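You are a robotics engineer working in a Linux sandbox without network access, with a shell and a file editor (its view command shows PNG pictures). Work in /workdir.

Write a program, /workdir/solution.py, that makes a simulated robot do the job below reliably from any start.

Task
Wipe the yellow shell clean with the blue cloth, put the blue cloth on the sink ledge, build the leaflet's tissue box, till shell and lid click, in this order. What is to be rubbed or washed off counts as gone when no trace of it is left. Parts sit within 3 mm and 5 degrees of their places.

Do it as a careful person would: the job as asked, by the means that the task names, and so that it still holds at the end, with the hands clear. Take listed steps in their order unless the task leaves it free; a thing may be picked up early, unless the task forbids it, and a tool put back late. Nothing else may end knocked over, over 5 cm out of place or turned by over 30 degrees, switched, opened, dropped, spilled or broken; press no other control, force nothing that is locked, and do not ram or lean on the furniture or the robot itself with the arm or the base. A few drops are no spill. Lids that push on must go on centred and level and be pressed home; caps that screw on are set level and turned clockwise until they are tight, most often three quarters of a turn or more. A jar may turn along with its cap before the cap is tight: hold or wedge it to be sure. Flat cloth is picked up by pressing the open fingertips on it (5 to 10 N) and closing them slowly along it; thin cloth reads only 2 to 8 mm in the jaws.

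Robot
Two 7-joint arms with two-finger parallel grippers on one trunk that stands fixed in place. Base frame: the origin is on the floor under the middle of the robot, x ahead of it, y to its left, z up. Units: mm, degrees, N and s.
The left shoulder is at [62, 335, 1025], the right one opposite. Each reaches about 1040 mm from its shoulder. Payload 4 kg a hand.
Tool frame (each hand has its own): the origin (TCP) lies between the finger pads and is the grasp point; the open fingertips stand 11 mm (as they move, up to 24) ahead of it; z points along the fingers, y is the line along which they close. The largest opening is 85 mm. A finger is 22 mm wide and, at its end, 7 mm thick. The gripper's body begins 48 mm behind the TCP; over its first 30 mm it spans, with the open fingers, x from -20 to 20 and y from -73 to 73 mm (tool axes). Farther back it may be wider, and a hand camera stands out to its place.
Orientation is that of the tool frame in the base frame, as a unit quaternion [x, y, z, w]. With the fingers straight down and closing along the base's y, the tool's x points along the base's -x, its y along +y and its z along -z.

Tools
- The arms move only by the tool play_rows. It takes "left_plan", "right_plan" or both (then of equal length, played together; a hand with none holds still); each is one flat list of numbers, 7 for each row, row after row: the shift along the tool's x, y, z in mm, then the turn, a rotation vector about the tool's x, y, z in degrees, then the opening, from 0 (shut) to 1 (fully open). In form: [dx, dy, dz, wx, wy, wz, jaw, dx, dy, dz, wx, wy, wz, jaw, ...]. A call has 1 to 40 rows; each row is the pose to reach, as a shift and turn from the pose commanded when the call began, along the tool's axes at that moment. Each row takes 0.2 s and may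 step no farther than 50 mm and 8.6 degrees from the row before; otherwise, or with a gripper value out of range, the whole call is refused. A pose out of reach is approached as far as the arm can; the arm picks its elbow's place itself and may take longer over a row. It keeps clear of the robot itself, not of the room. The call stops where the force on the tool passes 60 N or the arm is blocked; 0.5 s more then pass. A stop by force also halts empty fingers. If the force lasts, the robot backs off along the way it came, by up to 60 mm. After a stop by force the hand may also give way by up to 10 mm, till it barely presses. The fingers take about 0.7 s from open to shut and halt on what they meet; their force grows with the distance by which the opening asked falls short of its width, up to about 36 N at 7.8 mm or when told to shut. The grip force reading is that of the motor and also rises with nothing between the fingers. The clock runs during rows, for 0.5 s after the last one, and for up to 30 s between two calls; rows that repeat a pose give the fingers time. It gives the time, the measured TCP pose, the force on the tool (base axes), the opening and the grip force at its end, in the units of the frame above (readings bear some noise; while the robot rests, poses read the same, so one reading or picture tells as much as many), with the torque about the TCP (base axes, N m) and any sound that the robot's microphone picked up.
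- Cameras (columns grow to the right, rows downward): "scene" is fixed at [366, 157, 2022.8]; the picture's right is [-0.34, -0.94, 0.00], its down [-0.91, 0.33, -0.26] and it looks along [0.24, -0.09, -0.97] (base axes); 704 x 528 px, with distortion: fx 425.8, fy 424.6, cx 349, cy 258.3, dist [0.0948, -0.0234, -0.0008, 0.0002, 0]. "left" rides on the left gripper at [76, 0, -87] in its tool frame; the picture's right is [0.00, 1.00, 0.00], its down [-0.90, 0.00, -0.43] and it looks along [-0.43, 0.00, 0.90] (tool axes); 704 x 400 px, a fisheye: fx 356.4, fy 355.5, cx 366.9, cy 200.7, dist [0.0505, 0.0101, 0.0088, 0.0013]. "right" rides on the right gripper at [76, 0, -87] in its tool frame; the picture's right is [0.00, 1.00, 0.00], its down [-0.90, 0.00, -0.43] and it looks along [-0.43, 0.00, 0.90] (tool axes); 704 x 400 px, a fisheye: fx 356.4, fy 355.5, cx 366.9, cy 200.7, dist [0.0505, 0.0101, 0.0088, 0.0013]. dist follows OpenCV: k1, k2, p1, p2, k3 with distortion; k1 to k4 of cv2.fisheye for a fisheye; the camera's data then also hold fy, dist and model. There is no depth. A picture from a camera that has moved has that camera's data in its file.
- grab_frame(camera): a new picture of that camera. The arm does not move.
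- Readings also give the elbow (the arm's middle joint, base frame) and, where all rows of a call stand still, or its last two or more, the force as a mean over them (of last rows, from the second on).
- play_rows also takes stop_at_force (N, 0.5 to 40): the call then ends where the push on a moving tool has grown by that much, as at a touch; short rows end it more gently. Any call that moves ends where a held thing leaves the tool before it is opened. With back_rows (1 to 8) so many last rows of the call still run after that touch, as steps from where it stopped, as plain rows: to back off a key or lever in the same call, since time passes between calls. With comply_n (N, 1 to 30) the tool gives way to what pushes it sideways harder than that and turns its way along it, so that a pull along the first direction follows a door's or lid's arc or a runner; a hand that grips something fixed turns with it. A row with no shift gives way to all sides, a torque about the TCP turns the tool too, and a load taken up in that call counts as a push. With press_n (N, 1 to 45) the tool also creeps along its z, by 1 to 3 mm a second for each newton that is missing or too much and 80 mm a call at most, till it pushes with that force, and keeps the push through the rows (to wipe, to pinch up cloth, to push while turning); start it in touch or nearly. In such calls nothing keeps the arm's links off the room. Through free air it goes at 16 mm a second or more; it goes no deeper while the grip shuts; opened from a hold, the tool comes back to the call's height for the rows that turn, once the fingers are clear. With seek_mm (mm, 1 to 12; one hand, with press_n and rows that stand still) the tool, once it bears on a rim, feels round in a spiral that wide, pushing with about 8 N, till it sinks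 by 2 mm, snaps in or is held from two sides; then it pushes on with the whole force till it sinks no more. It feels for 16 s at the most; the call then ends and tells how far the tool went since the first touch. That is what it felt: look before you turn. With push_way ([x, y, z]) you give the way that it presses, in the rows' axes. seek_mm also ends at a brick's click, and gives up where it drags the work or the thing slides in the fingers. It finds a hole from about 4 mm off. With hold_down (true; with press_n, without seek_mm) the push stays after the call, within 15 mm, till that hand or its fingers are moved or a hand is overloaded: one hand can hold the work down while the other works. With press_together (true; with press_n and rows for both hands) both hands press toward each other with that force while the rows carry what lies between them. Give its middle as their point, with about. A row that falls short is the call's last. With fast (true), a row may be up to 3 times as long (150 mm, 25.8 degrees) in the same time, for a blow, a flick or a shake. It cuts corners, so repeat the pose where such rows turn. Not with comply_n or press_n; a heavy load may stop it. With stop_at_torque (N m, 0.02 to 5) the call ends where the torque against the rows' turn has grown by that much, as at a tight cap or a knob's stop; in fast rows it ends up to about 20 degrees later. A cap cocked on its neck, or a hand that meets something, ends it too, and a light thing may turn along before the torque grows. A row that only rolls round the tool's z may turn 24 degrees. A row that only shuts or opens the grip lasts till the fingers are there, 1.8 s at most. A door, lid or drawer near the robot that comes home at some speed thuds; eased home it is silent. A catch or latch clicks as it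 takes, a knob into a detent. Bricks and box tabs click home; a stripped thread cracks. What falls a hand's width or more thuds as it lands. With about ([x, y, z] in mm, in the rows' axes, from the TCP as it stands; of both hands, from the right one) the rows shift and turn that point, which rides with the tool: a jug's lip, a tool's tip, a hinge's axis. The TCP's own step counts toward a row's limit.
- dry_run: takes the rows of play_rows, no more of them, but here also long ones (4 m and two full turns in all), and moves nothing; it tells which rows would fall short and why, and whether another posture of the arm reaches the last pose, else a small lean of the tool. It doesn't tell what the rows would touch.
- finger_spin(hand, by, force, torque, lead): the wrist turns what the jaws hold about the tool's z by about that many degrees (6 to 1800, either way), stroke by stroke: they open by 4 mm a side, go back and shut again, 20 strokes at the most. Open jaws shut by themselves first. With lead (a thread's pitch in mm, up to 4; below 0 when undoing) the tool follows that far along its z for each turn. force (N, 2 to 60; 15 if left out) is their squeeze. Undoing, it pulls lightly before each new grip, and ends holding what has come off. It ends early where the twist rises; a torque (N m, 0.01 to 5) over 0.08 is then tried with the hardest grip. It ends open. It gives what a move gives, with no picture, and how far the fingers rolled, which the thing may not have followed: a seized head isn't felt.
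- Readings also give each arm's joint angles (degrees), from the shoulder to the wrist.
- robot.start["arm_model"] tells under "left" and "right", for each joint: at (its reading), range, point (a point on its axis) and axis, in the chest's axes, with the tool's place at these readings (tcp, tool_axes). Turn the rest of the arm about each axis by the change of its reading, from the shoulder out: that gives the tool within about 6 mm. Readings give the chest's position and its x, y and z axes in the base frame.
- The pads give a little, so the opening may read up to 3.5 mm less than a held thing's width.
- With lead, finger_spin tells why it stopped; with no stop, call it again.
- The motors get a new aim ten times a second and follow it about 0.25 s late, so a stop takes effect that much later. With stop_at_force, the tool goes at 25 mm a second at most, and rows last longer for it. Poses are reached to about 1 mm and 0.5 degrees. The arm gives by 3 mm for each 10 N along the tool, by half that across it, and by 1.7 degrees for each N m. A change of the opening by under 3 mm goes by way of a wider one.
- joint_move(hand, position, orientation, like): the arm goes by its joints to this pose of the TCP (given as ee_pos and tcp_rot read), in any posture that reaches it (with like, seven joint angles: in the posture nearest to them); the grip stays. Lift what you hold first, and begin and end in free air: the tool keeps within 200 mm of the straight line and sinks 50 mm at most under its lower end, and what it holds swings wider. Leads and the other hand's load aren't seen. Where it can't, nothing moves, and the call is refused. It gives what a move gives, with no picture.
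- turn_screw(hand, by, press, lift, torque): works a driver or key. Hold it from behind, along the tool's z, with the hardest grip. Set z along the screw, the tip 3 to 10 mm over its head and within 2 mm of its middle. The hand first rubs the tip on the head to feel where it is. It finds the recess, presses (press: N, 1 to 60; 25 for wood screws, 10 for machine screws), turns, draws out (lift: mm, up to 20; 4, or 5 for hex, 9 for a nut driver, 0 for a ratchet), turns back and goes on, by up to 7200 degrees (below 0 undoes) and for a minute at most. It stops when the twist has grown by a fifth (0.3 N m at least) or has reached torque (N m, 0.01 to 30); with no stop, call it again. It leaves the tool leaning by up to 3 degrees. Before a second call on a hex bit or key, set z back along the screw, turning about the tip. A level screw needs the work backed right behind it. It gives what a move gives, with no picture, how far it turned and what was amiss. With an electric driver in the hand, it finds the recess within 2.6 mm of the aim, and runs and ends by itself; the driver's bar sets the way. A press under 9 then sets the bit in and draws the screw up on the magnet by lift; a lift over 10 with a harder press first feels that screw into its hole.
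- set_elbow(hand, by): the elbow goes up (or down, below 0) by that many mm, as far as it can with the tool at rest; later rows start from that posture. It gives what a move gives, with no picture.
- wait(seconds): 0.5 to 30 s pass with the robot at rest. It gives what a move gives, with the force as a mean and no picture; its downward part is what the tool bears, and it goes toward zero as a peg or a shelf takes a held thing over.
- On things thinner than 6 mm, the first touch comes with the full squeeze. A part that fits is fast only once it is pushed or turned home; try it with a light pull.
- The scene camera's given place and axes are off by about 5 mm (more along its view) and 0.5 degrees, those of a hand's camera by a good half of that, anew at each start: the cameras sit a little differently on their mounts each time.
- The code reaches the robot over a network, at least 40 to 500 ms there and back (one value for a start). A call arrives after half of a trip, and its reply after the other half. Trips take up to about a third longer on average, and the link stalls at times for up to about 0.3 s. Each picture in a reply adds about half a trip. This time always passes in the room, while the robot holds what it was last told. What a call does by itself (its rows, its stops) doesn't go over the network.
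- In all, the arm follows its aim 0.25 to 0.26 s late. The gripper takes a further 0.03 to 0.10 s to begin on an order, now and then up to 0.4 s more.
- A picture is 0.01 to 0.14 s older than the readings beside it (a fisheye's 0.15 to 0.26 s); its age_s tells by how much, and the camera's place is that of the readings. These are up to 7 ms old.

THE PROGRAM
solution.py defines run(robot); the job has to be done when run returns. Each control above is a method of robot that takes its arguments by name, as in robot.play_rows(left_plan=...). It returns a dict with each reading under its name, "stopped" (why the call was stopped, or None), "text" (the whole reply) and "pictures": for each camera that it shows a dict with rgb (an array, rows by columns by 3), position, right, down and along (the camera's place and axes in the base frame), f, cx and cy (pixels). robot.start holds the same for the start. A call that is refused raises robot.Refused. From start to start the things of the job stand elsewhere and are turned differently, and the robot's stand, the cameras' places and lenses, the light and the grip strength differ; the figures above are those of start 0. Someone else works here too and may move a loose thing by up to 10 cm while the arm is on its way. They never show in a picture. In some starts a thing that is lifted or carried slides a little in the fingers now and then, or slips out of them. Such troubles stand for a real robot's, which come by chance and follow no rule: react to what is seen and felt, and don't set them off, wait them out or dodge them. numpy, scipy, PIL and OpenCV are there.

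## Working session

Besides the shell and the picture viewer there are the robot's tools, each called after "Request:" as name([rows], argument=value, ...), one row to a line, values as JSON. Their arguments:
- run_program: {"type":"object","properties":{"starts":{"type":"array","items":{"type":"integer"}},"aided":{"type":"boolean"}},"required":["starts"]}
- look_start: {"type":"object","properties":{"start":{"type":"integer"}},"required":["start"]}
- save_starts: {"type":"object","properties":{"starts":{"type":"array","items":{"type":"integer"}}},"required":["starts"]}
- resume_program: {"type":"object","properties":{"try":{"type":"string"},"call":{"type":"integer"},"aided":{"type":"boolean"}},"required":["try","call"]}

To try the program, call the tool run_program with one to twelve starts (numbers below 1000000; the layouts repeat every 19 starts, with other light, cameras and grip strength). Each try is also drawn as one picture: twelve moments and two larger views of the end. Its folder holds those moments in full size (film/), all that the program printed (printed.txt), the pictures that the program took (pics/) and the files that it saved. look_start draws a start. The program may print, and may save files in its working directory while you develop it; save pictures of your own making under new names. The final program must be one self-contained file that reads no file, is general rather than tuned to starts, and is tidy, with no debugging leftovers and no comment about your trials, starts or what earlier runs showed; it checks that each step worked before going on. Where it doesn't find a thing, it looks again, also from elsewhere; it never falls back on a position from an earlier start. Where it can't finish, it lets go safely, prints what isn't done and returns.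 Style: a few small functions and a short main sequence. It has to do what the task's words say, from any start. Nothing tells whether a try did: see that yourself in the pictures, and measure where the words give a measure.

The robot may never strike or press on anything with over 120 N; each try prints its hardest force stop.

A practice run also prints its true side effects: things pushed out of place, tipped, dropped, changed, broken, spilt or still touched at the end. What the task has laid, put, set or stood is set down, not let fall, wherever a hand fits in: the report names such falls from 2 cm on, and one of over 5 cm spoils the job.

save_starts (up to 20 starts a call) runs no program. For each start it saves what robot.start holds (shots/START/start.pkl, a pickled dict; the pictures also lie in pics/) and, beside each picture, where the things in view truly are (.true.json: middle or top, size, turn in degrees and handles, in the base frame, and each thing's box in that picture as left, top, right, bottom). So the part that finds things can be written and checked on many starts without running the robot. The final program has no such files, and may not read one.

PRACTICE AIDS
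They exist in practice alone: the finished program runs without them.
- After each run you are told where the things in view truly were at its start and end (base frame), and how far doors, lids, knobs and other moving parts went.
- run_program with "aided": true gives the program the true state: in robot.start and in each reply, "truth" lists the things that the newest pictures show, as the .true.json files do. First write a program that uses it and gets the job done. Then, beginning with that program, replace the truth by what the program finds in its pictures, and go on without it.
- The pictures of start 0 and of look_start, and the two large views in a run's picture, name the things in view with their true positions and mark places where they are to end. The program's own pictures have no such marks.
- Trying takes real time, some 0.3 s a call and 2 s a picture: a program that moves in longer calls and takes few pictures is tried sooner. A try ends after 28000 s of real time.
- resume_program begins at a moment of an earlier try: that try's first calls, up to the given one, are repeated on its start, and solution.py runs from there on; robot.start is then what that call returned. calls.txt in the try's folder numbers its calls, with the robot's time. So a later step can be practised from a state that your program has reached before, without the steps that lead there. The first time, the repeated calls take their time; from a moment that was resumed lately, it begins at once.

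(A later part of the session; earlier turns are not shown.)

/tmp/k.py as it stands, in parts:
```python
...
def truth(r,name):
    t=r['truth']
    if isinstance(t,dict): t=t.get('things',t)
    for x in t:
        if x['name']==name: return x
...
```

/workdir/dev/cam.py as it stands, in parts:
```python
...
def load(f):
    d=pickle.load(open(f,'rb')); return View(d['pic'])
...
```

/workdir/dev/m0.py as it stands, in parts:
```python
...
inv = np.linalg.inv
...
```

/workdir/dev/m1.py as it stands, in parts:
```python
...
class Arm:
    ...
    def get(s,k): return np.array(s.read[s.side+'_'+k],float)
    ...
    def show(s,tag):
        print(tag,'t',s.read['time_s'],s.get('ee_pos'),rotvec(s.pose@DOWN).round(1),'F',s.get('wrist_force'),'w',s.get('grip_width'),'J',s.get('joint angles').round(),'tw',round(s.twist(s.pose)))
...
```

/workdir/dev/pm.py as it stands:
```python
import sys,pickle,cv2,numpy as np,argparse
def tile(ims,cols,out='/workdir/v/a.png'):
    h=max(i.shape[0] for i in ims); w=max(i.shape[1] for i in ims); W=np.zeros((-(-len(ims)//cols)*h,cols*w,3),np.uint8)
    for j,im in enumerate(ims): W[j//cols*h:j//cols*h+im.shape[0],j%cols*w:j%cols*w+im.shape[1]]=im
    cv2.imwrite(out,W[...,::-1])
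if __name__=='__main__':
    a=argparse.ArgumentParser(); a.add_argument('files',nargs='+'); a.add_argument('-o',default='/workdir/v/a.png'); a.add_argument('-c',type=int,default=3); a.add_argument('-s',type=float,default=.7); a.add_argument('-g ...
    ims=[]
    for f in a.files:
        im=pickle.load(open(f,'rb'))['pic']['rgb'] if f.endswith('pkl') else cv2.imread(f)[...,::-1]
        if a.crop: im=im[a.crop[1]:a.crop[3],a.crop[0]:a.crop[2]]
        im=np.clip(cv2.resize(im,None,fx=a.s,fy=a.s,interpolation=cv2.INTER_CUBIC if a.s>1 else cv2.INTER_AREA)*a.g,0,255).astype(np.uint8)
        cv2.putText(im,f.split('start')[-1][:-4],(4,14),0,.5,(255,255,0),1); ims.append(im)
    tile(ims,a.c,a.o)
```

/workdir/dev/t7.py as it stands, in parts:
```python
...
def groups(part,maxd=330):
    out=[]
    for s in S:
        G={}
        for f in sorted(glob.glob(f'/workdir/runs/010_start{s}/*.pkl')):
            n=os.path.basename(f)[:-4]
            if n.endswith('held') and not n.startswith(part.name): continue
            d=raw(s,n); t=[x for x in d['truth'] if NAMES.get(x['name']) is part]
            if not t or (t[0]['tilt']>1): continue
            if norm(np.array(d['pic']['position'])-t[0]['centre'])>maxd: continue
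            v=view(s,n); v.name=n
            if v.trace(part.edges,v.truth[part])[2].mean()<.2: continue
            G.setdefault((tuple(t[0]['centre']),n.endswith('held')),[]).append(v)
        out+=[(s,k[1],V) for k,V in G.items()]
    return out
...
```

View /workdir/v/a.png

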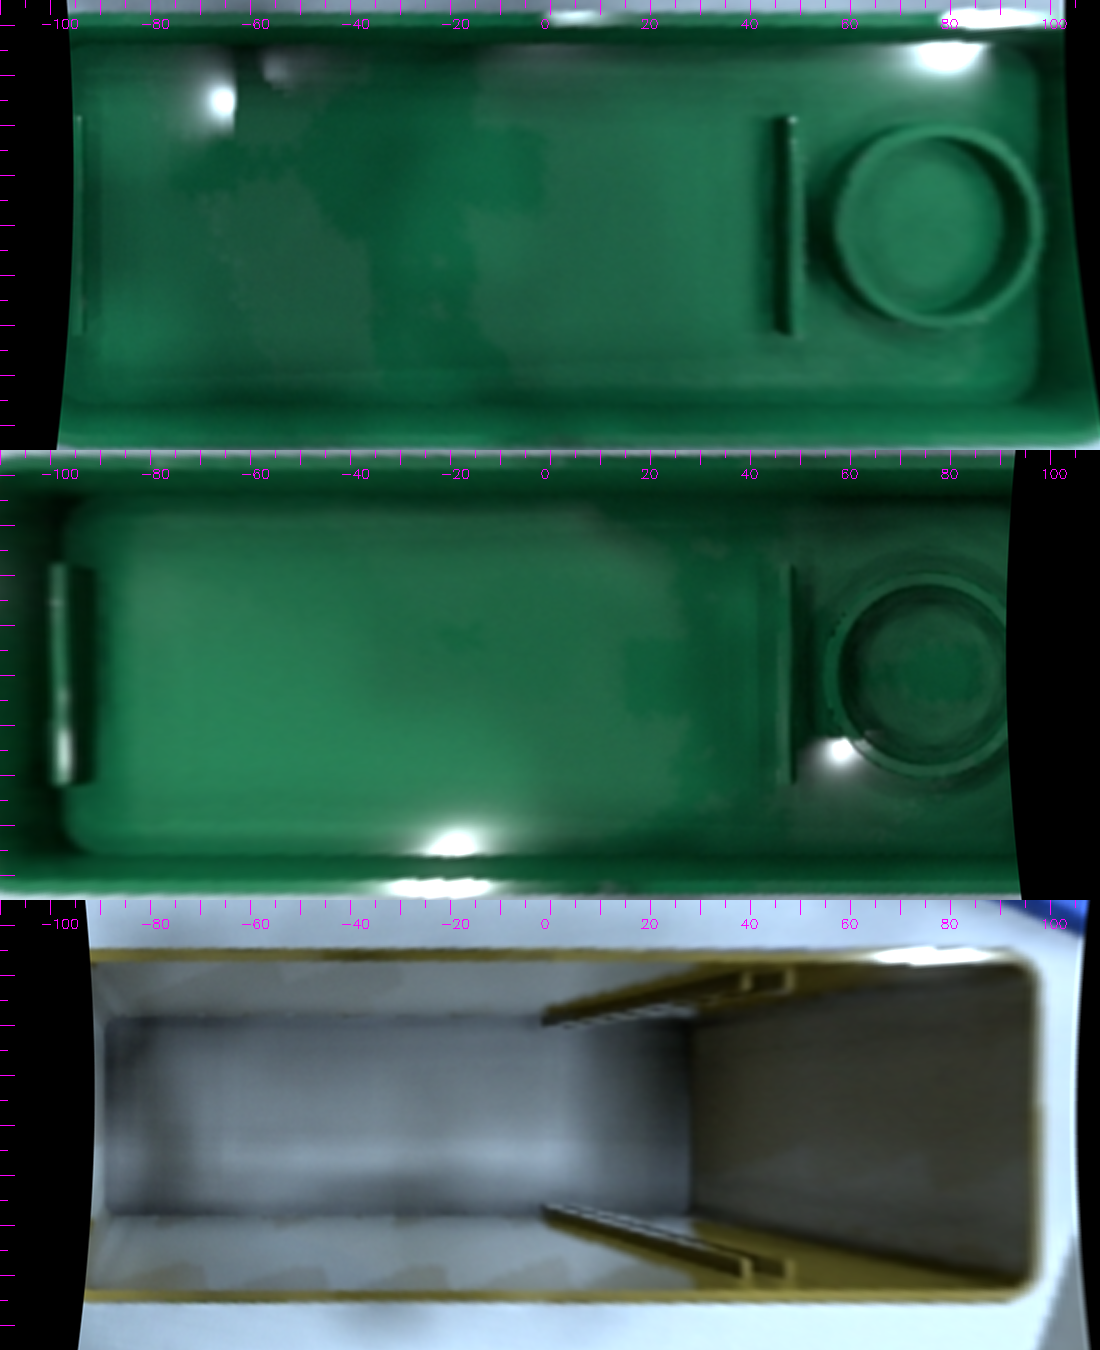

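```bash
mkdir -p /workdir/src; cd /workdir/src
cat > a_parts.py <<'EOF'
"""Wipe the shell, lay the cloth on the sink ledge and build the slim tissue box.

Poses are 4 x 4 matrices in the base frame, in mm and degrees. A part's origin is the middle
of its underside and its x runs along it; on base and shell, +x is the pot's end.
"""
import cv2
import numpy as np
from numpy.linalg import inv, norm
from scipy.spatial.transform import Rotation

COUNTER = 850.0
DOWN = np.diag([1.0, -1.0, -1.0, 1.0])


class Setback(Exception):
    """A step did not work; a fresh look and another try may mend it."""


class GiveUp(Exception):
    """A step failed in all of its tries."""


# ---------------------------------------------------------------- geometry

def shift(x=0.0, y=0.0, z=0.0):
    pose = np.eye(4)
    pose[:3, 3] = x, y, z
    return pose


def turn(x=0.0, y=0.0, z=0.0):
    pose = np.eye(4)
    pose[:3, :3] = cv2.Rodrigues(np.radians([x, y, z]))[0]
    return pose


def nudge(numbers):
    return shift(*numbers[:3]) @ turn(*numbers[3:])


def rotvec(pose):
    return Rotation.from_matrix(pose[:3, :3]).as_rotvec(degrees=True)


def yaw_of(pose):
    return np.degrees(np.arctan2(pose[1, 0] - pose[0, 1], pose[0, 0] + pose[1, 1]))


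def tilt_of(pose):
    return np.degrees(np.arccos(min(pose[2, 2], 1)))


def levelled(pose):
    return shift(*pose[:3, 3]) @ turn(z=yaw_of(pose))


def distance(a, b):
    return norm(a[:3, 3] - b[:3, 3])


def apply(poses, points):
    return points @ np.swapaxes(poses[..., :3, :3], -1, -2) + poses[..., None, :3, 3]


def grid(*axes):
    return np.stack(np.meshgrid(*axes, indexing='ij'), -1).astype(float)


def level_poses(rows):
    """One pose for each row of x, y, z and yaw."""
    poses = np.tile(np.eye(4), (len(rows), 1, 1))
    poses[:, :3, 3] = rows[:, :3]
    poses[:, :3, :3] = Rotation.from_euler('z', rows[:, 3:], degrees=True).as_matrix()
    return poses


def fingertip(opening):
    """How far the fingertips stand ahead of the TCP."""
    return np.interp(opening, [17, 35, 51, 68, 85], [24.3, 23.1, 20.6, 16.8, 11])


# ---------------------------------------------------------------- the parts

TOP, FOOT, INNER_FOOT, LINE = (1, 1), (-1, 1), (-1, -1), (1, 0)


def edge(corners, z, kind=LINE):
    """Points on a level polyline: place, direction and the normals of the faces that meet there."""
    corners = np.c_[corners, np.full(len(corners), float(z))]
    along = np.r_[0, np.cumsum(norm(np.diff(corners, axis=0), axis=1))]
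    count = max(int(along[-1] / 4), 1)
    steps = (np.arange(count) + 0.5) * along[-1] / count
    before, place, after = (np.stack([np.interp(steps + d, along, c) for c in corners.T], 1)
                            for d in (-0.3, 0, 0.3))
    direction = (after - before) / norm(after - before, axis=1, keepdims=True)
    face = np.tile([0, 0, kind[0]], (count, 1))
    wall = kind[1] * np.cross(direction, [0, 0, 1]) if kind[1] else -face
    return np.stack([place, direction, face, wall], 1)


def oblong(length, width, radius=0.1):
    angle = np.radians(np.arange(0, 360, 90)[:, None] + np.linspace(0, 90, 9))
    x = np.c_[[1, -1, -1, 1]] * (length / 2 - radius) + radius * np.cos(angle)
    y = np.c_[[1, 1, -1, -1]] * (width / 2 - radius) + radius * np.sin(angle)
    return np.c_[x.ravel(), y.ravel()][np.r_[:36, 0]]


def oval(length, width, x=0):
    angle = np.radians(np.arange(0, 361, 6))
    return np.c_[x + length / 2 * np.cos(angle), width / 2 * np.sin(angle)]


def upright(edges):
    """Stands level edges up in the plane of x and z."""
    return edges[..., [0, 2, 1]]


def barrel(radius, heights):
    """The sides of an upright cylinder."""
    spoke = lambda angle: turn(z=angle)[:3, 0]
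    return np.array([[radius * spoke(a) + [0, 0, z], [0, 0, 1], spoke(a - 9), spoke(a + 9)]
                     for a in range(0, 360, 18) for z in heights])


class Part:
    """What a part looks like, how it is held and where it belongs in the box.

    colour: its chroma at the points of patch.  sign: edges that only its +x end has.
    hold: the TCP on it.  width: what the jaws then read.  jaws: their opening to take and to
    leave it.  spins: turns that leave it the same.  mouth: how far above its seat it can catch.
    """

    def __init__(self, name, size, colour, patch, edges, hold, width, jaws, seat,
                 mouth=0, spins=(0, 180), sign=None, clicks=False):
        self.name, self.size, self.colour = name, np.array(size, float), np.array(colour)
        self.patch, self.edges = patch[::max(len(patch) // 12, 1), 0], np.concatenate(edges)
        self.holds = [shift(0, side * hold[0], hold[1]) @ turn(z=flip) @ DOWN
                      for side in ((1, -1) if hold[0] else (1,)) for flip in (0, 180)]
        self.width, self.jaws, self.seat, self.mouth = width, jaws, seat, mouth
        self.spins, self.sign, self.clicks = spins, sign, clicks
        self.body = grid(*(np.linspace(-s / 2, s / 2, int(s / 20) + 2) for s in size[:2]),
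                         [0, size[2]]).reshape(-1, 3)


DIVIDER_OUTLINE = [(32.4, 14), (32.4, 50.5), (20, 50.5), (19.7, 67), (17, 70),
                   (-17, 70), (-19.7, 67), (-20, 50.5), (-32.4, 50.5), (-32.4, 14)]
BASE = Part('green base', (209, 81, 18), (-0.62, -0.33), edge(oblong(185, 55), 12),
            [edge(oblong(208.6, 80.7, 12.7), 17.9, TOP)],
            hold=(38.7, 32), width=3.5, jaws=(26, 16), seat=shift(), spins=(0,),
            sign=np.concatenate([edge(oval(38.6, 38.6, 75.5), 10.3),
                                 edge([(47.5, -20), (47.5, 20)], 10.3)]))
PACK = Part('tissue pack', (136, 57, 52), (-0.19, 0.03), edge(oblong(115, 40), 52),
            [edge(oblong(134.1, 55, 5.2), 49.4), edge(oval(86.9, 22.8), 52.1)],
            hold=(0, 38), width=57, jaws=(85, 68), seat=shift(-23.3, 0, 6), mouth=5)
FRAME = Part('steel frame', (132, 56, 17), (0.03, -0.04), edge(oblong(122, 42), 3),
             [edge(oblong(131.7, 55.1), 2.5)]
             + [edge([(-45, y), (45, y)], 2.6) for y in (-14.2, 14.2)],
             hold=(0, 17), width=56, jaws=(70, 66), seat=shift(-23.3, 0, 58))
SHELL = Part('yellow shell', (200, 72, 78), (0.13, -0.38), edge(oblong(197, 69, 6), 78),
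             [edge(oblong(199.9, 71.7, 8.1), 77.5), edge(oblong(194.2, 65.9, 5.2), 78),
              edge(oblong(199.4, 71.4, 8), 0, FOOT), edge(oblong(194, 66, 5), 0, INNER_FOOT)],
             hold=(0, 55), width=72, jaws=(85, 85), seat=shift(0, 0, 6), mouth=12, spins=(0,),
             sign=np.concatenate([upright(edge([(x, 12), (x, 68)], y))
                                  for x in (47.3, 56.4) for y in (-28, 28)]), clicks=True)
DIVIDER = Part('green divider', (65, 3, 70), (-0.27, -0.33), upright(edge(oblong(30, 24) + (0, 48), 0)),
               [upright(edge(DIVIDER_OUTLINE, 1.4, TOP)), upright(edge(DIVIDER_OUTLINE, -1.4, FOOT))],
               hold=(0, 72), width=3, jaws=(20, 9), seat=shift(51.8, 0, 6) @ turn(z=90), mouth=78)
POT = Part('toothpick pot', (34, 34, 94), (0.65, -0.15), edge(oval(24, 24), 94),
           [edge(oval(33.5, 33.5), 90.5, TOP), edge(oval(34.2, 34.2), 72.6, FOOT),
            edge(oval(33.3, 33.3), 1, FOOT), barrel(16.8, range(10, 90, 10))],
           hold=(0, 85), width=34, jaws=(60, 43), seat=shift(75.5, 0, 6), mouth=5,
           spins=range(0, 360, 30))
LID = Part('quilted lid', (150, 72, 14), (0.05, -0.115), edge(oblong(120, 48), 14),
           [edge(oblong(149.7, 72.1, 7.7), 13.4, TOP), edge(oblong(149.8, 71.6, 7.7), 5.8, FOOT),
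            edge(oblong(86, 23.3, 11.6), 13.4)],
           hold=(0, 22), width=72, jaws=(85, 85), seat=shift(-25, 0, 78), mouth=6, clicks=True)
PARTS = (BASE, PACK, FRAME, SHELL, DIVIDER, POT, LID)
CLOTH_COLOUR = np.array([-0.26, 0.5])


EOF
cat > b_vision.py <<'EOF'
# ---------------------------------------------------------------- seeing

def chroma(rgb):
    log = np.log(rgb.astype(np.float32) + 25)
    return log[..., ::2] - log[..., 1:2]


def likeness(colour, wanted):
    return np.exp(-((colour - wanted) ** 2).sum(-1) / (0.04 + 0.45 * norm(wanted)) ** 2)


class Camera:
    """A hand's camera: its pose on the tool and the chroma that it gives to the grey counter."""

    def __init__(self, picture, tool):
        pose = shift(*picture['position'])
        u, _, v = np.linalg.svd(np.array([picture[k] for k in ('right', 'down', 'along')]).T)
        pose[:3, :3] = u @ v
        self.mount, self.white = inv(tool) @ pose, np.zeros(2, np.float32)


class View:
    """A picture from a hand's fisheye camera. Pixels are complex: column + 1j * row."""

    def __init__(self, picture, camera, tool, opening):
        self.camera, self.tool = camera, tool
        self.rgb = cv2.GaussianBlur(picture['rgb'].astype(np.float32), (0, 0), 0.7)
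        self.focus = picture['f'], 1j * picture['fy'], picture['cx'] + 1j * picture['cy']
        self.lens = np.r_[picture['dist'][::-1], 1].tolist()
        self.clear = np.zeros(self.rgb.shape[:2], np.uint8)
        self.clear[3:-3, 3:-3] = 1
        inner, tip = opening / 2 - 1, fingertip(opening) + 1
        finger = (inner, tip), (inner + 10, tip), (inner, -45), (opening / 4 + 55, -45)
        for side in (-1, 1):
            self.hide(apply(tool, np.array([(x, side * y, z) for x in (-12, 12) for y, z in finger])))

    def hide(self, points):
        """Leaves out of account what lies behind a body with these corners."""
        pixels = self.project(points)
        cv2.fillConvexPoly(self.clear, cv2.convexHull(np.int32(np.c_[pixels.real, pixels.imag])), 0)

    def project(self, points):
        seen = apply(inv(self.tool @ self.camera.mount), points).astype(np.float32)
        x, y, z = np.moveaxis(seen, -1, 0)
        radius = np.hypot(x, y) + 1e-6
        angle = np.minimum(np.arctan2(radius, z), 1.5)
        scale = angle / radius * np.polyval(self.lens, angle ** 2)
        return scale * x * self.focus[0] + scale * y * self.focus[1] + self.focus[2]

    def colours(self, pixels):
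        return cv2.remap(self.rgb, np.float32(pixels.real), np.float32(pixels.imag),
                         cv2.INTER_CUBIC, borderMode=cv2.BORDER_REPLICATE).clip(0)

    def tinted(self, rgb, colour):
        return likeness(chroma(rgb) - self.camera.white, colour)

    def trace(self, edges, poses):
        """Where edges fall in the picture, their normals there, and which of them show."""
        pixels = self.project(apply(poses, edges[:, 0]))
        way = self.project(apply(poses, edges[:, 0] + edges[:, 1])) - pixels
        sight = apply(inv(poses), (self.tool @ self.camera.mount)[None, :3, 3]) - edges[:, 0]
        outline = (sight * edges[:, 2]).sum(-1) * (sight * edges[:, 3]).sum(-1) < 0
        return pixels, 1j * way / (abs(way) + 1e-9), outline & (lookup(self.clear, pixels) > 0)

    def grain(self, blur):
        """The direction of the picture's edges about each pixel, as a doubled angle."""
        tones = np.dstack([chroma(self.rgb), 0.6 * np.log(self.rgb.mean(2) + 30)])
        slope = (cv2.Sobel(tones, -1, 1, 0) + 1j * cv2.Sobel(tones, -1, 0, 1)) / 8
        square = (slope ** 2).sum(-1)
        square /= abs(square) + 0.02 ** 2
        soft = cv2.GaussianBlur(np.dstack([square.real, square.imag, abs(square)]), (0, 0), blur)
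        return (soft[..., 0] + 1j * soft[..., 1]) / (soft[..., 2] + 0.5 / blur)

    def match(self, part, pose, reach):
        """The picture's edge next to each edge point of the part, with a weight for each."""
        pixels, normal, shown = self.trace(part.edges, pose)
        steps = np.arange(-2 * reach - 2, 2 * reach + 2.1, 0.25)
        profile = sum(self.colours(pixels[:, None] + normal[:, None] * (steps + aside))
                      for aside in (-1j, 0, 1j)) / 3
        change = profile[:, 11:-5] - profile[:, 5:-11]
        slope = norm(change - 0.6 * change.mean(2, keepdims=True), axis=2) / self.rgb.mean()
        tint, steps = self.tinted(profile, part.colour), steps[8:-8]
        peak = (slope > np.roll(slope, 1, 1)) & (slope >= np.roll(slope, -1, 1))
        peak[:, [0, -1]] = False
        merit = (peak * slope / (slope + 0.08) * (0.15 + abs(tint[:, 16:] - tint[:, :-16]))
                 * np.exp(-0.5 * (steps / reach) ** 2))
        best = np.clip(merit.argmax(1), 1, len(steps) - 2)
        before, top, after = (slope[np.arange(len(best)), best + i] for i in (-1, 0, 1))
        fine = np.clip((after - before) / np.maximum(2 * top - before - after, 1e-9), -1, 1) / 8
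        weight = shown * merit.any(1) * np.clip(top / 0.03 - 0.5, 0, 1)
        return pixels + normal * (steps[best] + fine), normal, weight


def lookup(image, pixels):
    rows = np.clip(pixels.imag + 0.5, 0, image.shape[0] - 1).astype(int)
    return image[rows, np.clip(pixels.real + 0.5, 0, image.shape[1] - 1).astype(int)]


# How far a fit may shift and turn a part along and about its own axes, then the camera.
SLIDING = (30, 30, 0, 0, 0, 20)
LEVEL = (30, 30, 5, 0, 0, 20)
LOOSE = (30, 30, 8, 6, 6, 20)
HELD = (1.5, 0.3, 5, 0, 1.5, 0.3)
MOUNT = (5, 5, 10, 1, 1, 1)


def fit(part, views, guess, freedom, reaches=(6, 4, 2.5, 1.5, 1)):
    """Lays the part's edges on those of the pictures; twelve freedoms also calibrate the camera."""
    camera, mount = views[0].camera, views[0].camera.mount
    free = np.flatnonzero(freedom)
    stiffness = np.array(freedom, float)[free] ** -2
    numbers = np.zeros(12)

    def errors(numbers, found):
        camera.mount = mount @ nudge(numbers[6:])
        points = apply(guess @ nudge(numbers[:6]), part.edges[:, 0])
        return np.concatenate([((view.project(points) - pixels) * normal.conj()).real * weight
                               for view, (pixels, normal, weight) in zip(views, found)])

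    for reach in reaches:
        found = [view.match(part, guess @ nudge(numbers[:6]), reach) for view in views]
        error = errors(numbers, found)
        slopes = np.stack([(errors(numbers + d, found) - error) / 0.05
                           for d in 0.05 * np.eye(12)[free]], 1)
        for _ in range(3):
            trust = slopes.T / (1 + (2.5 * error / reach) ** 2)
            numbers[free] -= np.linalg.solve(trust @ slopes + np.diag(stiffness),
                                             trust @ error + stiffness * numbers[free])
            error = errors(numbers, found)
    return guess @ nudge(numbers[:6])


def agreement(part, views, pose):
    """The share of the part's edges that the pictures bear out."""
    borne_out, shown = 0, 8
    for view in views:
        pixels, _, visible = view.trace(part.edges, pose)
        found, _, weight = view.match(part, pose, 1.5)
        borne_out += weight[abs(found - pixels) < 1.2].sum()
        shown += visible.sum()
    return borne_out / shown


def best_fit(part, views, guesses, freedom):
    fits = [fit(part, views, guess, freedom) for guess in guesses]
    return max(fits, key=lambda pose: agreement(part, views, pose))


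def along_grain(edges, views, poses, blur):
    """How well edges follow the pictures' grain, for each of many poses."""
    total, count = np.zeros((2, len(poses)))
    for view in views:
        grain = view.grain(blur)
        for chunk in np.array_split(np.arange(len(poses)), len(poses) // 2000 + 1):
            pixels, normal, shown = view.trace(edges, poses[chunk])
            total[chunk] += (shown * (lookup(grain, pixels) * normal.conj() ** 2).real).sum(1)
            count[chunk] += shown.sum(1)
    return total / (count + 8)


def in_colour(part, views, poses, blur):
    """How well the pictures show the part's colour, for each of many poses."""
    total, count = np.zeros((2, len(poses)))
    points = apply(poses, part.patch)
    for view in views:
        tint = cv2.dilate(view.tinted(view.rgb, part.colour), np.ones((blur + 1, blur + 1)))
        pixels = view.project(points)
        total += lookup(view.clear * tint, pixels).sum(1)
        count += lookup(view.clear, pixels).sum(1)
    return total / (count + 2)


def search(part, views, low, high, heights):
    """The likeliest pose of a part between two corners of the counter, from coarse to fine."""
    yaws = [0] if part is POT else np.arange(0, 180, 9)
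    rows = grid(*(np.arange(a, b, 10) for a, b in zip(low, high)), heights, yaws).reshape(-1, 4)
    edges, dice = part.edges[::1 if part is POT else len(part.edges) // 56 + 1], np.random.default_rng(0)
    for blur, keep, spread in ((5, 200, 4), (3, 60, 2), (2, 5, 0)):
        colour = in_colour(part, views, level_poses(rows), blur)
        rows, colour = (a[np.argsort(-colour)[:12000]] for a in (rows, colour))
        rating = along_grain(edges, views, level_poses(rows), blur) * np.sqrt(colour)
        rows = rows[np.argsort(-rating)[:keep]]
        if spread:
            rows = np.repeat(rows, 30, 0) + dice.normal(size=(30 * keep, 4)) * spread * [1, 1, 0, 0.8]
    return best_fit(part, views, level_poses(rows), LOOSE)


def oriented(part, views, pose):
    """The pose, turned so that the base's ring or the shell's grooves are at +x."""
    if part.sign is None:
        return pose
    both = np.array([pose, pose @ turn(z=180)])
    return both[along_grain(part.sign, views, both, 2).argmax()]


def cloth_in(view):
    """A level pose in the thick of the blue cloth, with y along it, or None."""
    points = grid(*(c + np.arange(-400, 400, 4) for c in view.tool[:2, 3]), [COUNTER + 8])[:, :, 0]
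    pixels = view.project(points)
    colour = chroma(view.colours(pixels)) - view.camera.white
    blue = (colour @ CLOTH_COLOUR > 0.6 * CLOTH_COLOUR @ CLOTH_COLOUR) & (colour[..., 1] > 0.25)
    depth = cv2.distanceTransform(np.uint8(blue) * lookup(view.clear, pixels), cv2.DIST_L2, 5)
    if depth.max() < 5:
        return None
    _, blobs = cv2.connectedComponents(np.uint8(depth > 2))
    blob = blobs == blobs.flat[depth.argmax()]
    across = np.linalg.eigh(np.cov(points[blob][:, :2].T))[1][:, 0]
    middle = np.average(points[blob], 0, depth[blob] ** 2)
    return shift(*middle) @ turn(z=np.degrees(np.arctan(across[1] / (across[0] + 1e-9))))


def darkness(view, face):
    """How much darker than round about each mm of the shell's -y wall looks, and those points."""
    points = grid(np.arange(-90, 91), [-36], np.arange(4, 75))[:, 0]
    pixels = view.project(apply(face, points))
    tone = np.log(view.colours(pixels).mean(2) + 10)
    dark = cv2.morphologyEx(tone, cv2.MORPH_BLACKHAT, np.ones((31, 17)))
    return dark * lookup(view.clear, pixels), points


def marks_in(views, face):
    """The points of the shell's -y wall that are dark from every side, unlike its reflections."""
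    maps, points = zip(*(darkness(view, face) for view in views))
    dark = cv2.morphologyEx(np.uint8(np.min(maps, 0) > 0.12), cv2.MORPH_OPEN, np.ones((5, 3)))
    return points[0][dark > 0]


EOF
cd /workdir/dev; cat > lib.py <<'EOF'
import pickle,os,glob,sys,time
exec(compile(open('/workdir/src/a_parts.py').read()+open('/workdir/src/b_vision.py').read(),'ab','exec'))
from pm import tile
np.set_printoptions(suppress=True,linewidth=200)
NAMES={'green box base':BASE,'slim tissue pack':PACK,'steel press frame':FRAME,'yellow shell':SHELL,'green divider':DIVIDER,'toothpick pot':POT,'quilted lid':LID}
SHORT={p.name.split()[-1]:p for p in PARTS}
def true_pose(x):
    p=NAMES[x['name']]; return shift(*x['centre'][:2],x['centre'][2]-p.size[2]/2 if x['tilt']>0 else x['foot_top_z'][0])@turn(z=x['yaw']+90*(p is DIVIDER))
def diff(T,G,sym=180):
    D=inv(G)@T; return np.r_[D[:3,3],np.degrees(np.arcsin(D[:2,2])),(yaw_of(D)+sym/2)%sym-sym/2]
def draw(v,part,T,scale=2,crop=True,gain=1.3,edges=None):
    im=cv2.resize(np.clip(v.rgb*gain*(.6+.4*v.clear[...,None]),0,255).astype(np.uint8),None,fx=scale,fy=scale,interpolation=cv2.INTER_CUBIC)
    px,n,sh=v.trace(part.edges if edges is None else edges,T)
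    for p in px[sh]: cv2.circle(im,(int(((p.real+.5)*scale-.5)*16),int(((p.imag+.5)*scale-.5)*16)),12,(255,0,255),-1,cv2.LINE_AA,4)
    if crop and sh.any():
        p=px[sh]*scale; im=im[max(int(p.imag.min())-20,0):int(p.imag.max())+20,max(int(p.real.min())-20,0):int(p.real.max())+20]
    return im
S10=[0,1,3,6,8,9,12,13,15,16]; NOM=shift(76,0,-87)@turn(y=-25.5)@turn(z=90); M10=pickle.load(open('/workdir/dev/mounts.pkl','rb')); _C={}
def raw10(s,n): return pickle.load(open(f'/workdir/runs/010_start{s}/{n}.pkl','rb'))
def view10(s,n):
    d=raw10(s,n); c=d['cam']; r=d['read']
    T=shift(*r[c+'_ee_pos']); T[:3,:3]=Rotation.from_quat(r[c+'_tcp_rot']).as_matrix()
    if (s,c) not in _C:
        C=_C[s,c]=Camera(d['pic'],T); C.mount=NOM@nudge(M10[s,c]); C.white=np.median(chroma(raw10(s,'sv_'+c)['pic']['rgb'][:230]),(0,1))
    v=View(d['pic'],_C[s,c],T,r[c+'_grip_width']); v.things={x['name']:x for x in d['truth']}
    v.truth={NAMES[x['name']]:true_pose(x) for x in d['truth'] if x['name'] in NAMES}
    return v
EOF
cat > u1.py <<'EOF'
from lib import *
for part in (BASE,SHELL):
    out=[]
    for s in S10:
        for n in ('close','low'):
            v=view10(s,part.name.split()[-1]+'_'+n); T=fit(part,[v],v.truth[part],SLIDING)
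            out.append(along_grain(part.sign,[v],np.array([T,T@turn(z=180)]),2))
    print(part.name,np.round(np.array(out).T*100).astype(int))
for s in S10:
    V=[view10(s,'divider_'+n) for n in ('face','low')]; G=V[0].truth[DIVIDER]; T=fit(DIVIDER,V,G@shift(2,2,0),LEVEL); T2=fit(DIVIDER,V,G,LOOSE)
    v=view10(s,'cloth'); c=cloth_in(v)
    print(s,diff(T,G).round(2),diff(T2,G).round(1),[round(agreement(DIVIDER,[v],T),2) for v in V],'cloth',(c[:3,3]-v.things['blue cloth']['centre']).round(),round(yaw_of(c)))
for part in (PACK,FRAME,SHELL,POT,LID):
    for s in S10:
        try: v=view10(s,part.name.split()[-1]+'_held')
        except FileNotFoundError: continue
        if raw10(s,part.name.split()[-1]+'_held')['read'][raw10(s,part.name.split()[-1]+'_held')['cam']+'_grip_width']<1: continue
        G=v.truth[part]
        if part is POT: G=shift(*G[:3,3])@turn(z=yaw_of(v.tool@DOWN))
        T=best_fit(part,[v],[shift(z=z)@G for z in (8,2,-4)],HELD); print(part.name[-4:],s,diff(T,G)[[0,2,3]].round(1),round(agreement(part,[v],T),2),end=' | ')
    print()
EOF
time python u1.py
```

```text
green base [[ 52  56  55  53  49  45  57  42  41  40  52  55  45  49  50  40  43  50  55  54]
 [ 13  -1  -3   4  15   4   0 -11  10  11  -3  -1   3   6   5  14   6  11   2  -7]]
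yellow shell [[35 41 37 40 38 38 38 39 42 40 36 40 35 39 44 43 48 46 50 33]
 [13 -3 21 -5 27 -5 23 -3 20  5 25 -9 23  0 27 -6 40 31 30 25]]
0 [ 0.43  0.59 -0.3   0.    0.    0.58] [-1.  -1.1 -0.2  1.4  1.4  1.1] [np.float64(0.82), np.float64(0.59)] cloth [1. 2. 2.] 0
1 [ 0.36  0.03 -1.08  0.    0.    0.41] [ 0.6 -0.3 -1.1 -0.3  0.2  0.1] [np.float64(0.82), np.float64(0.82)] cloth [0. 0. 2.] -1
3 [-0.17 -0.27 -0.25  0.    0.   -0.17] [-0.1 -0.  -0.3 -0.1 -0.2 -0.1] [np.float64(0.82), np.float64(0.84)] cloth [-0.  0.  2.] -2
6 [-0.14 -0.06 -0.73  0.    0.   -0.1 ] [-0.1 -0.2 -0.5 -0.1  0.1 -0.3] [np.float64(0.84), np.float64(0.82)] cloth [-0.  0.  2.] -1
8 [-0.69  2.95 -6.17  0.    0.    0.28] [ 0.3 -0.5 -0.9 -0.3  0.4 -0.5] [np.float64(0.55), np.float64(0.33)] cloth [-0.  0.  2.] -1
9 [-0.3   0.58 -4.65  0.    0.   -0.01] [-0.1  1.   0.1 -0.2 -0.7 -0.1] [np.float64(0.81), np.float64(0.75)] cloth [0. 1. 2.] -1
12 [ 0.15 -0.24 -6.23  0.    0.   -0.13] [ 0.2 -0.2 -1.9 -0.1 -0.  -0.1] [np.float64(0.67), np.float64(0.84)] cloth [0. 1. 2.] -1
13 [ 0.16  0.48 -3.73  0.    0.   -0.59] [-0.2  0.7  1.1  0.3 -0.2 -0.4] [np.float64(0.77), np.float64(0.84)] cloth [-1.  1.  2.] -1
15 [ 0.31 -0.05 -2.45  0.    0.   -0.01] [ 0.3  0.  -2.7  0.1  0.1  0. ] [np.float64(0.84), np.float64(0.79)] cloth [-0.  0.  2.] -1
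16 [-0.36 -0.19 -0.26  0.    0.    0.35] [-0.   0.3 -0.4 -0.3 -0.5  0.3] [np.float64(0.84), np.float64(0.8)] cloth [-0.  1.  2.] -1
pack 1 [-0.   0.   0.3] 0.48 | pack 3 [ 0.  -0.6 -0.1] 0.89 | pack 6 [-0.6 -2.2  0.5] 0.32 | pack 8 [ 0.3 -0.9 -0.3] 0.91 | pack 9 [0.2 0.2 0.4] 0.92 | pack 16 [-0.1 -0.   0.1] 0.92 | 
rame 0 [-0.1  1.5  1.2] 0.81 | rame 1 [-0.9  0.6 -0. ] 0.82 | rame 6 [-1.3  1.5  0.4] 0.75 | rame 8 [-0.2  0.4  0.1] 0.77 | rame 12 [-0.2 -0.2  0.6] 0.85 | rame 13 [-0.2  1.7 -0.1] 0.79 | rame 16 [-0.1  1.4  0.4] 0.83 | 
hell 0 [ 0.5  0.7 -0.6] 0.89 | hell 1 [ 0.2 -0.7 -0.8] 0.84 | hell 3 [ 0.7  0.4 -0.1] 0.88 | hell 6 [ 0.1  0.6 -0.8] 0.86 | hell 8 [-0.3  0.4 -0.3] 0.87 | hell 9 [ 0.4  0.2 -0.1] 0.9 | hell 12 [ 0. -0.  0.] 0.9 | hell 13 [ 0.8  1.1 -0.1] 0.84 | hell 15 [ 0.1 -0.5  0.1] 0.85 | hell 16 [ 0.4 -1.1  1.1] 0.67 | 
 pot 0 [-0.3 -0.  -0. ] 0.83 |  pot 1 [ 0.1 -0.3  0.5] 0.77 |  pot 3 [-0.3 -0.1  0. ] 0.83 |  pot 6 [0.4 0.9 0.1] 0.71 |  pot 8 [ 0.3  0.8 -0. ] 0.82 |  pot 12 [-0.4 -0.8 -0.2] 0.67 |  pot 13 [ 0.5  2.2 -0.5] 0.38 |  pot 15 [ 0.4 -1.2 -0.3] 0.79 |  pot 16 [-0.1  0.3 -0. ] 0.83 | 
 lid 0 [-0.1  0.6 -0.4] 0.81 |  lid 1 [0.2 1.2 0. ] 0.84 |  lid 3 [-0.1  0.5 -0.1] 0.75 |  lid 6 [-1.   1.2 -0.5] 0.82 |  lid 8 [ 0.4  0.2 -0.5] 0.77 |  lid 9 [ 0.4  0.  -0.7] 0.79 |  lid 12 [-0.3 -0.3 -1.1] 0.74 |  lid 13 [ 0.1  0.7 -0.4] 0.82 |  lid 15 [-0.1 -0.7 -0.8] 0.81 |  lid 16 [-0.5  0.3 -0.5] 0.79 | 
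real	0m6.176s
user	0m6.003s
sys	0m0.231s
```

```bash
cd /workdir/src; python - <<'EOF'
s=open('a_parts.py').read()
a=s.index("TOP, FOOT, INNER_FOOT"); b=s.index("def oblong")
s=s[:a]+'''# The normals of the two faces that meet at an edge, each as (upward, outward). An edge shows
# where just one of them faces the camera, so that RIM and HOLE always do.
TOP, FOOT, INNER_FOOT = ((1, 0), (0, 1)), ((-1, 0), (0, 1)), ((-1, 0), (0, -1))
RIM, HOLE = ((1, 0), (-1, 0.05)), ((1, 0), (-1, -0.05))


def edge(corners, z, kind=RIM):
    """Points on a level line that runs anticlockwise: place, direction and both normals."""
    corners = np.c_[corners, np.full(len(corners), float(z))]
    along = np.r_[0, np.cumsum(norm(np.diff(corners, axis=0), axis=1))]
    count = max(int(along[-1] / 4), 1)
    steps = (np.arange(count) + 0.5) * along[-1] / count
    before, place, after = (np.stack([np.interp(steps + d, along, c) for c in corners.T], 1)
                            for d in (-0.3, 0, 0.3))
    direction = (after - before) / norm(after - before, axis=1, keepdims=True)
    normals = [out * np.cross(direction, [0, 0, 1]) + [0, 0, up] for up, out in kind]
    return np.stack([place, direction, *normals], 1)


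'''+s[b:]
s=s.replace("edge(oval(86.9, 22.8), 52.1)","edge(oval(86.9, 22.8), 52.1, HOLE)").replace("edge([(-45, y), (45, y)], 2.6) for y in (-14.2, 14.2)]","edge(side * np.array([(45, 14.2), (-45, 14.2)]), 2.6, HOLE) for side in (-1, 1)]")
s=s.replace("edge(oblong(194.2, 65.9, 5.2), 78)","edge(oblong(194.2, 65.9, 5.2), 78, HOLE)").replace("edge(oblong(86, 23.3, 11.6), 13.4)","edge(oblong(86, 23.3, 11.6), 13.4, HOLE)")
open('a_parts.py','w').write(s)
s=open('b_vision.py').read()
s=s.replace('''        steps = np.arange(-2 * reach - 2''','''        outside = self.project(apply(pose, part.edges[:, [0, 2, 3]].sum(1))) - pixels
        normal *= np.where((outside * normal.conj()).real < 0, -1, 1)
        steps = np.arange(-2 * reach - 2''').replace("(0.15 + abs(tint[:, 16:] - tint[:, :-16]))","(0.15 + (tint[:, :-16] - tint[:, 16:]).clip(0))")
open('b_vision.py','w').write(s)
EOF
cd ../dev; python u1.py | sed -n 5,30p | sed 's/np.float64//g'
```

```text
0 [ 0.45  0.51 -0.14  0.    0.    0.76] [-1.  -1.1 -0.1  1.4  1.4  1. ] [(0.8), (0.61)] cloth [1. 2. 2.] 0
1 [ 0.37 -0.07 -0.89  0.    0.    0.17] [ 0.6 -0.3 -1.1 -0.2  0.3  0.1] [(0.82), (0.82)] cloth [0. 0. 2.] -1
3 [-0.17 -0.25 -0.3   0.    0.    0.04] [-0.1 -0.1 -0.3 -0.1 -0.1 -0. ] [(0.81), (0.81)] cloth [-0.  0.  2.] -2
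6 [-0.17 -0.14 -0.57  0.    0.   -0.24] [-0.1 -0.2 -0.5 -0.1  0.1 -0.3] [(0.84), (0.82)] cloth [-0.  0.  2.] -1
8 [ 0.05 -0.14 -0.86  0.    0.   -0.5 ] [ 0.1 -0.6 -0.8 -0.1  0.4 -0.5] [(0.84), (0.84)] cloth [-0.  0.  2.] -1
9 [-0.18  0.6  -4.62  0.    0.    0.08] [ 0.5  0.9  0.2 -0.6 -0.5  0. ] [(0.79), (0.75)] cloth [0. 1. 2.] -1
12 [ 0.13 -0.15 -6.21  0.    0.    0.18] [ 0.3 -0.3 -1.7 -0.2  0.1 -0. ] [(0.73), (0.78)] cloth [0. 1. 2.] -1
13 [ 0.12  0.54 -3.63  0.    0.   -0.24] [-0.1  0.6  1.1  0.1 -0.1 -0.3] [(0.76), (0.84)] cloth [-1.  1.  2.] -1
15 [ 0.28  0.01 -2.62  0.    0.   -0.08] [ 0.2 -0.1 -2.6  0.2  0.2  0.2] [(0.84), (0.81)] cloth [-0.  0.  2.] -1
16 [-0.31 -0.15 -0.19  0.    0.    0.42] [-0.1 -0.  -0.2 -0.2 -0.1  0.4] [(0.84), (0.82)] cloth [-0.  1.  2.] -1
pack 1 [-0.1  0.   0.3] 0.49 | pack 3 [ 0.  -0.6 -0.1] 0.89 | pack 6 [-0.1 -2.3  0. ] 0.31 | pack 8 [ 0.4 -0.9 -0.3] 0.91 | pack 9 [0.2 0.2 0.4] 0.92 | pack 16 [-0.1 -0.   0.2] 0.92 | 
rame 0 [-0.   1.4  1.2] 0.82 | rame 1 [-1.   0.7  0. ] 0.82 | rame 6 [-1.3  1.5  0.3] 0.75 | rame 8 [-0.2  0.4  0.1] 0.76 | rame 12 [-0.2 -0.2  0.6] 0.84 | rame 13 [-0.1  1.6 -0.1] 0.79 | rame 16 [-0.1  1.3  0.3] 0.83 | 
hell 0 [ 0.5  0.7 -0.6] 0.9 | hell 1 [ 0.2 -0.7 -0.8] 0.84 | hell 3 [ 0.7  0.4 -0.2] 0.88 | hell 6 [ 0.1  0.5 -0.8] 0.87 | hell 8 [-0.4  0.4 -0.3] 0.88 | hell 9 [ 0.4  0.2 -0.2] 0.9 | hell 12 [-0.1 -0.1 -0. ] 0.88 | hell 13 [ 0.8  1.1 -0.1] 0.85 | hell 15 [ 0.1 -0.4  0.1] 0.85 | hell 16 [ 0.4 -0.   0.5] 0.83 | 
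 pot 0 [-0.3 -0.  -0. ] 0.83 |  pot 1 [ 0.1 -0.3  0.5] 0.77 |  pot 3 [-0.3 -0.1  0. ] 0.83 |  pot 6 [ 0.3  0.6 -0.1] 0.73 |  pot 8 [ 0.3  0.8 -0. ] 0.82 |  pot 12 [-0.4 -0.8 -0.2] 0.67 |  pot 13 [ 0.5  3.1 -0.7] 0.31 |  pot 15 [ 0.4 -1.2 -0.3] 0.81 |  pot 16 [-0.1  0.4  0. ] 0.83 | 
 lid 0 [-0.1  0.6 -0.3] 0.81 |  lid 1 [ 0.2  1.2 -0. ] 0.83 |  lid 3 [-0.1  0.5 -0.1] 0.74 |  lid 6 [-1.   1.2 -0.5] 0.79 |  lid 8 [ 0.4  0.2 -0.5] 0.78 |  lid 9 [ 0.4  0.1 -0.7] 0.79 |  lid 12 [-0.3 -0.3 -1.1] 0.75 |  lid 13 [ 0.1  0.7 -0.4] 0.83 |  lid 15 [-0.1 -0.8 -0.8] 0.81 |  lid 16 [-0.5  0.3 -0.5] 0.79 | 
```

```bash
cd /workdir/dev; cat > u2.py <<'EOF'
from lib import *
ims=[]
for s in (9,12,13,15):
    V=[view10(s,'divider_'+n) for n in ('face','low')]; G=V[0].truth[DIVIDER]; T=fit(DIVIDER,V,G@shift(2,2,0),LEVEL); print(V[0].things['green divider'],(inv(G)@V[0].tool@V[0].camera.mount)[:3,3])
    ims.append(draw(V[0],DIVIDER,T,3))
for s,n,p in ((1,'pack_held',PACK),(13,'pot_held',POT)):
    v=view10(s,n); ims.append(draw(v,p,v.truth[p],1)); print([x for k,x in v.things.items() if NAMES.get(k) is p])
tile(ims,3)
EOF
python u2.py
```

```text
{'name': 'green divider', 'centre': [465.0, 363.0, 894.0], 'size': [3.0, 65.0, 70.0], 'yaw': -90.0, 'tilt': 0, 'foot_top_z': [859.0, 929.0]} [  2.56054248  86.30199794 230.47098777]
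{'name': 'green divider', 'centre': [465.0, 363.0, 894.0], 'size': [3.0, 65.0, 70.0], 'yaw': -90.0, 'tilt': 0, 'foot_top_z': [859.0, 929.0]} [  1.59207312  85.93463989 224.97057464]
{'name': 'green divider', 'centre': [596.0, 338.0, 894.0], 'size': [3.0, 65.0, 70.0], 'yaw': -90.0, 'tilt': 0, 'foot_top_z': [859.0, 929.0]} [ -0.11991921  90.63442126 231.79304992]
{'name': 'green divider', 'centre': [465.0, 263.0, 894.0], 'size': [3.0, 65.0, 70.0], 'yaw': -90.0, 'tilt': 0, 'foot_top_z': [859.0, 929.0]} [  1.35012749 -85.53239063 225.14507534]
[{'name': 'slim tissue pack', 'centre': [713.0, 58.0, 975.0], 'size': [136.0, 57.0, 52.0], 'yaw': -118.0, 'tilt': 6, 'foot_top_z': [946.0, 1004.0]}]
[{'name': 'toothpick pot', 'centre': [712.0, -117.0, 997.0], 'size': [34.0, 34.0, 94.0], 'yaw': -28.0, 'tilt': 6, 'foot_top_z': [947.0, 1046.0]}]
```

View /workdir/v/a.png

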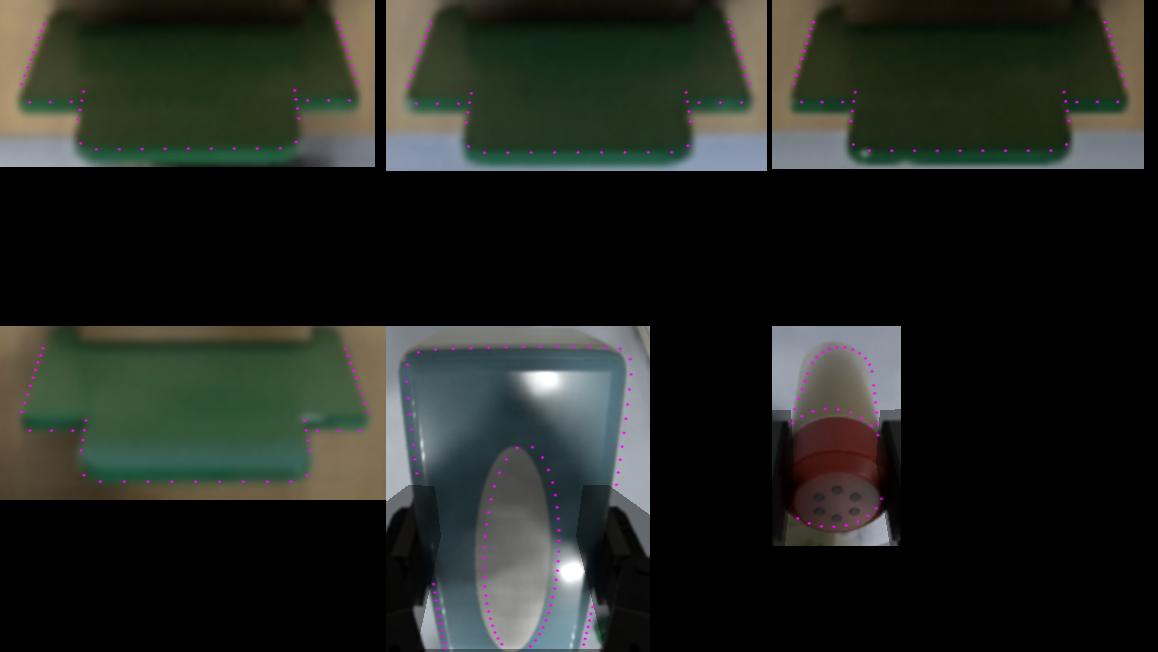

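```bash
cd /workdir/dev; cat > u2.py <<'EOF'
from lib import *
VV=[[view10(s,'divider_'+n) for n in ('face','low')] for s in S10]
rng=np.random.default_rng(0)
for col in ((-.27,-.33),(-.38,-.33),(-.48,-.33),(-.6,-.33)):
    DIVIDER.colour=np.array(col); E=[]
    for V in VV:
        G=V[0].truth[DIVIDER]
        for k in range(4):
            g=G@shift(*rng.normal(size=3)*[2,2,1])@turn(z=rng.normal()*3); T=fit(DIVIDER,V[:1],g,SLIDING,(10,6,4,2.5,1.5)); T=fit(DIVIDER,V,T,LEVEL); E.append(np.r_[diff(T,G),agreement(DIVIDER,V,T)])
    E=np.array(E); print(col,np.sqrt((E**2).mean(0)).round(2),abs(E).max(0).round(2),E[:,2].round(0)[::4])
EOF
python u2.py
```

```text
(-0.27, -0.33) [0.25 0.29 1.14 0.   0.   0.35 0.87] [0.48 0.59 2.7  0.   0.   0.76 0.91] [-0. -1. -0. -1. -1.  0. -2.  1. -3. -0.]
(-0.38, -0.33) [0.27 0.26 1.21 0.   0.   0.44 0.88] [0.52 0.46 2.64 0.   0.   1.21 0.92] [-0. -1. -0. -1. -1.  0. -2.  1. -3. -1.]
(-0.48, -0.33) [0.28 0.28 1.4  0.   0.   0.38 0.88] [0.52 0.5  2.82 0.   0.   1.05 0.91] [-0. -2. -1. -1. -1.  0. -2.  1. -3. -1.]
(-0.6, -0.33) [0.28 0.28 1.52 0.   0.   0.39 0.88] [0.51 0.49 2.98 0.   0.   1.09 0.91] [-0. -2. -1. -1. -1. -0. -2.  1. -3. -1.]
```

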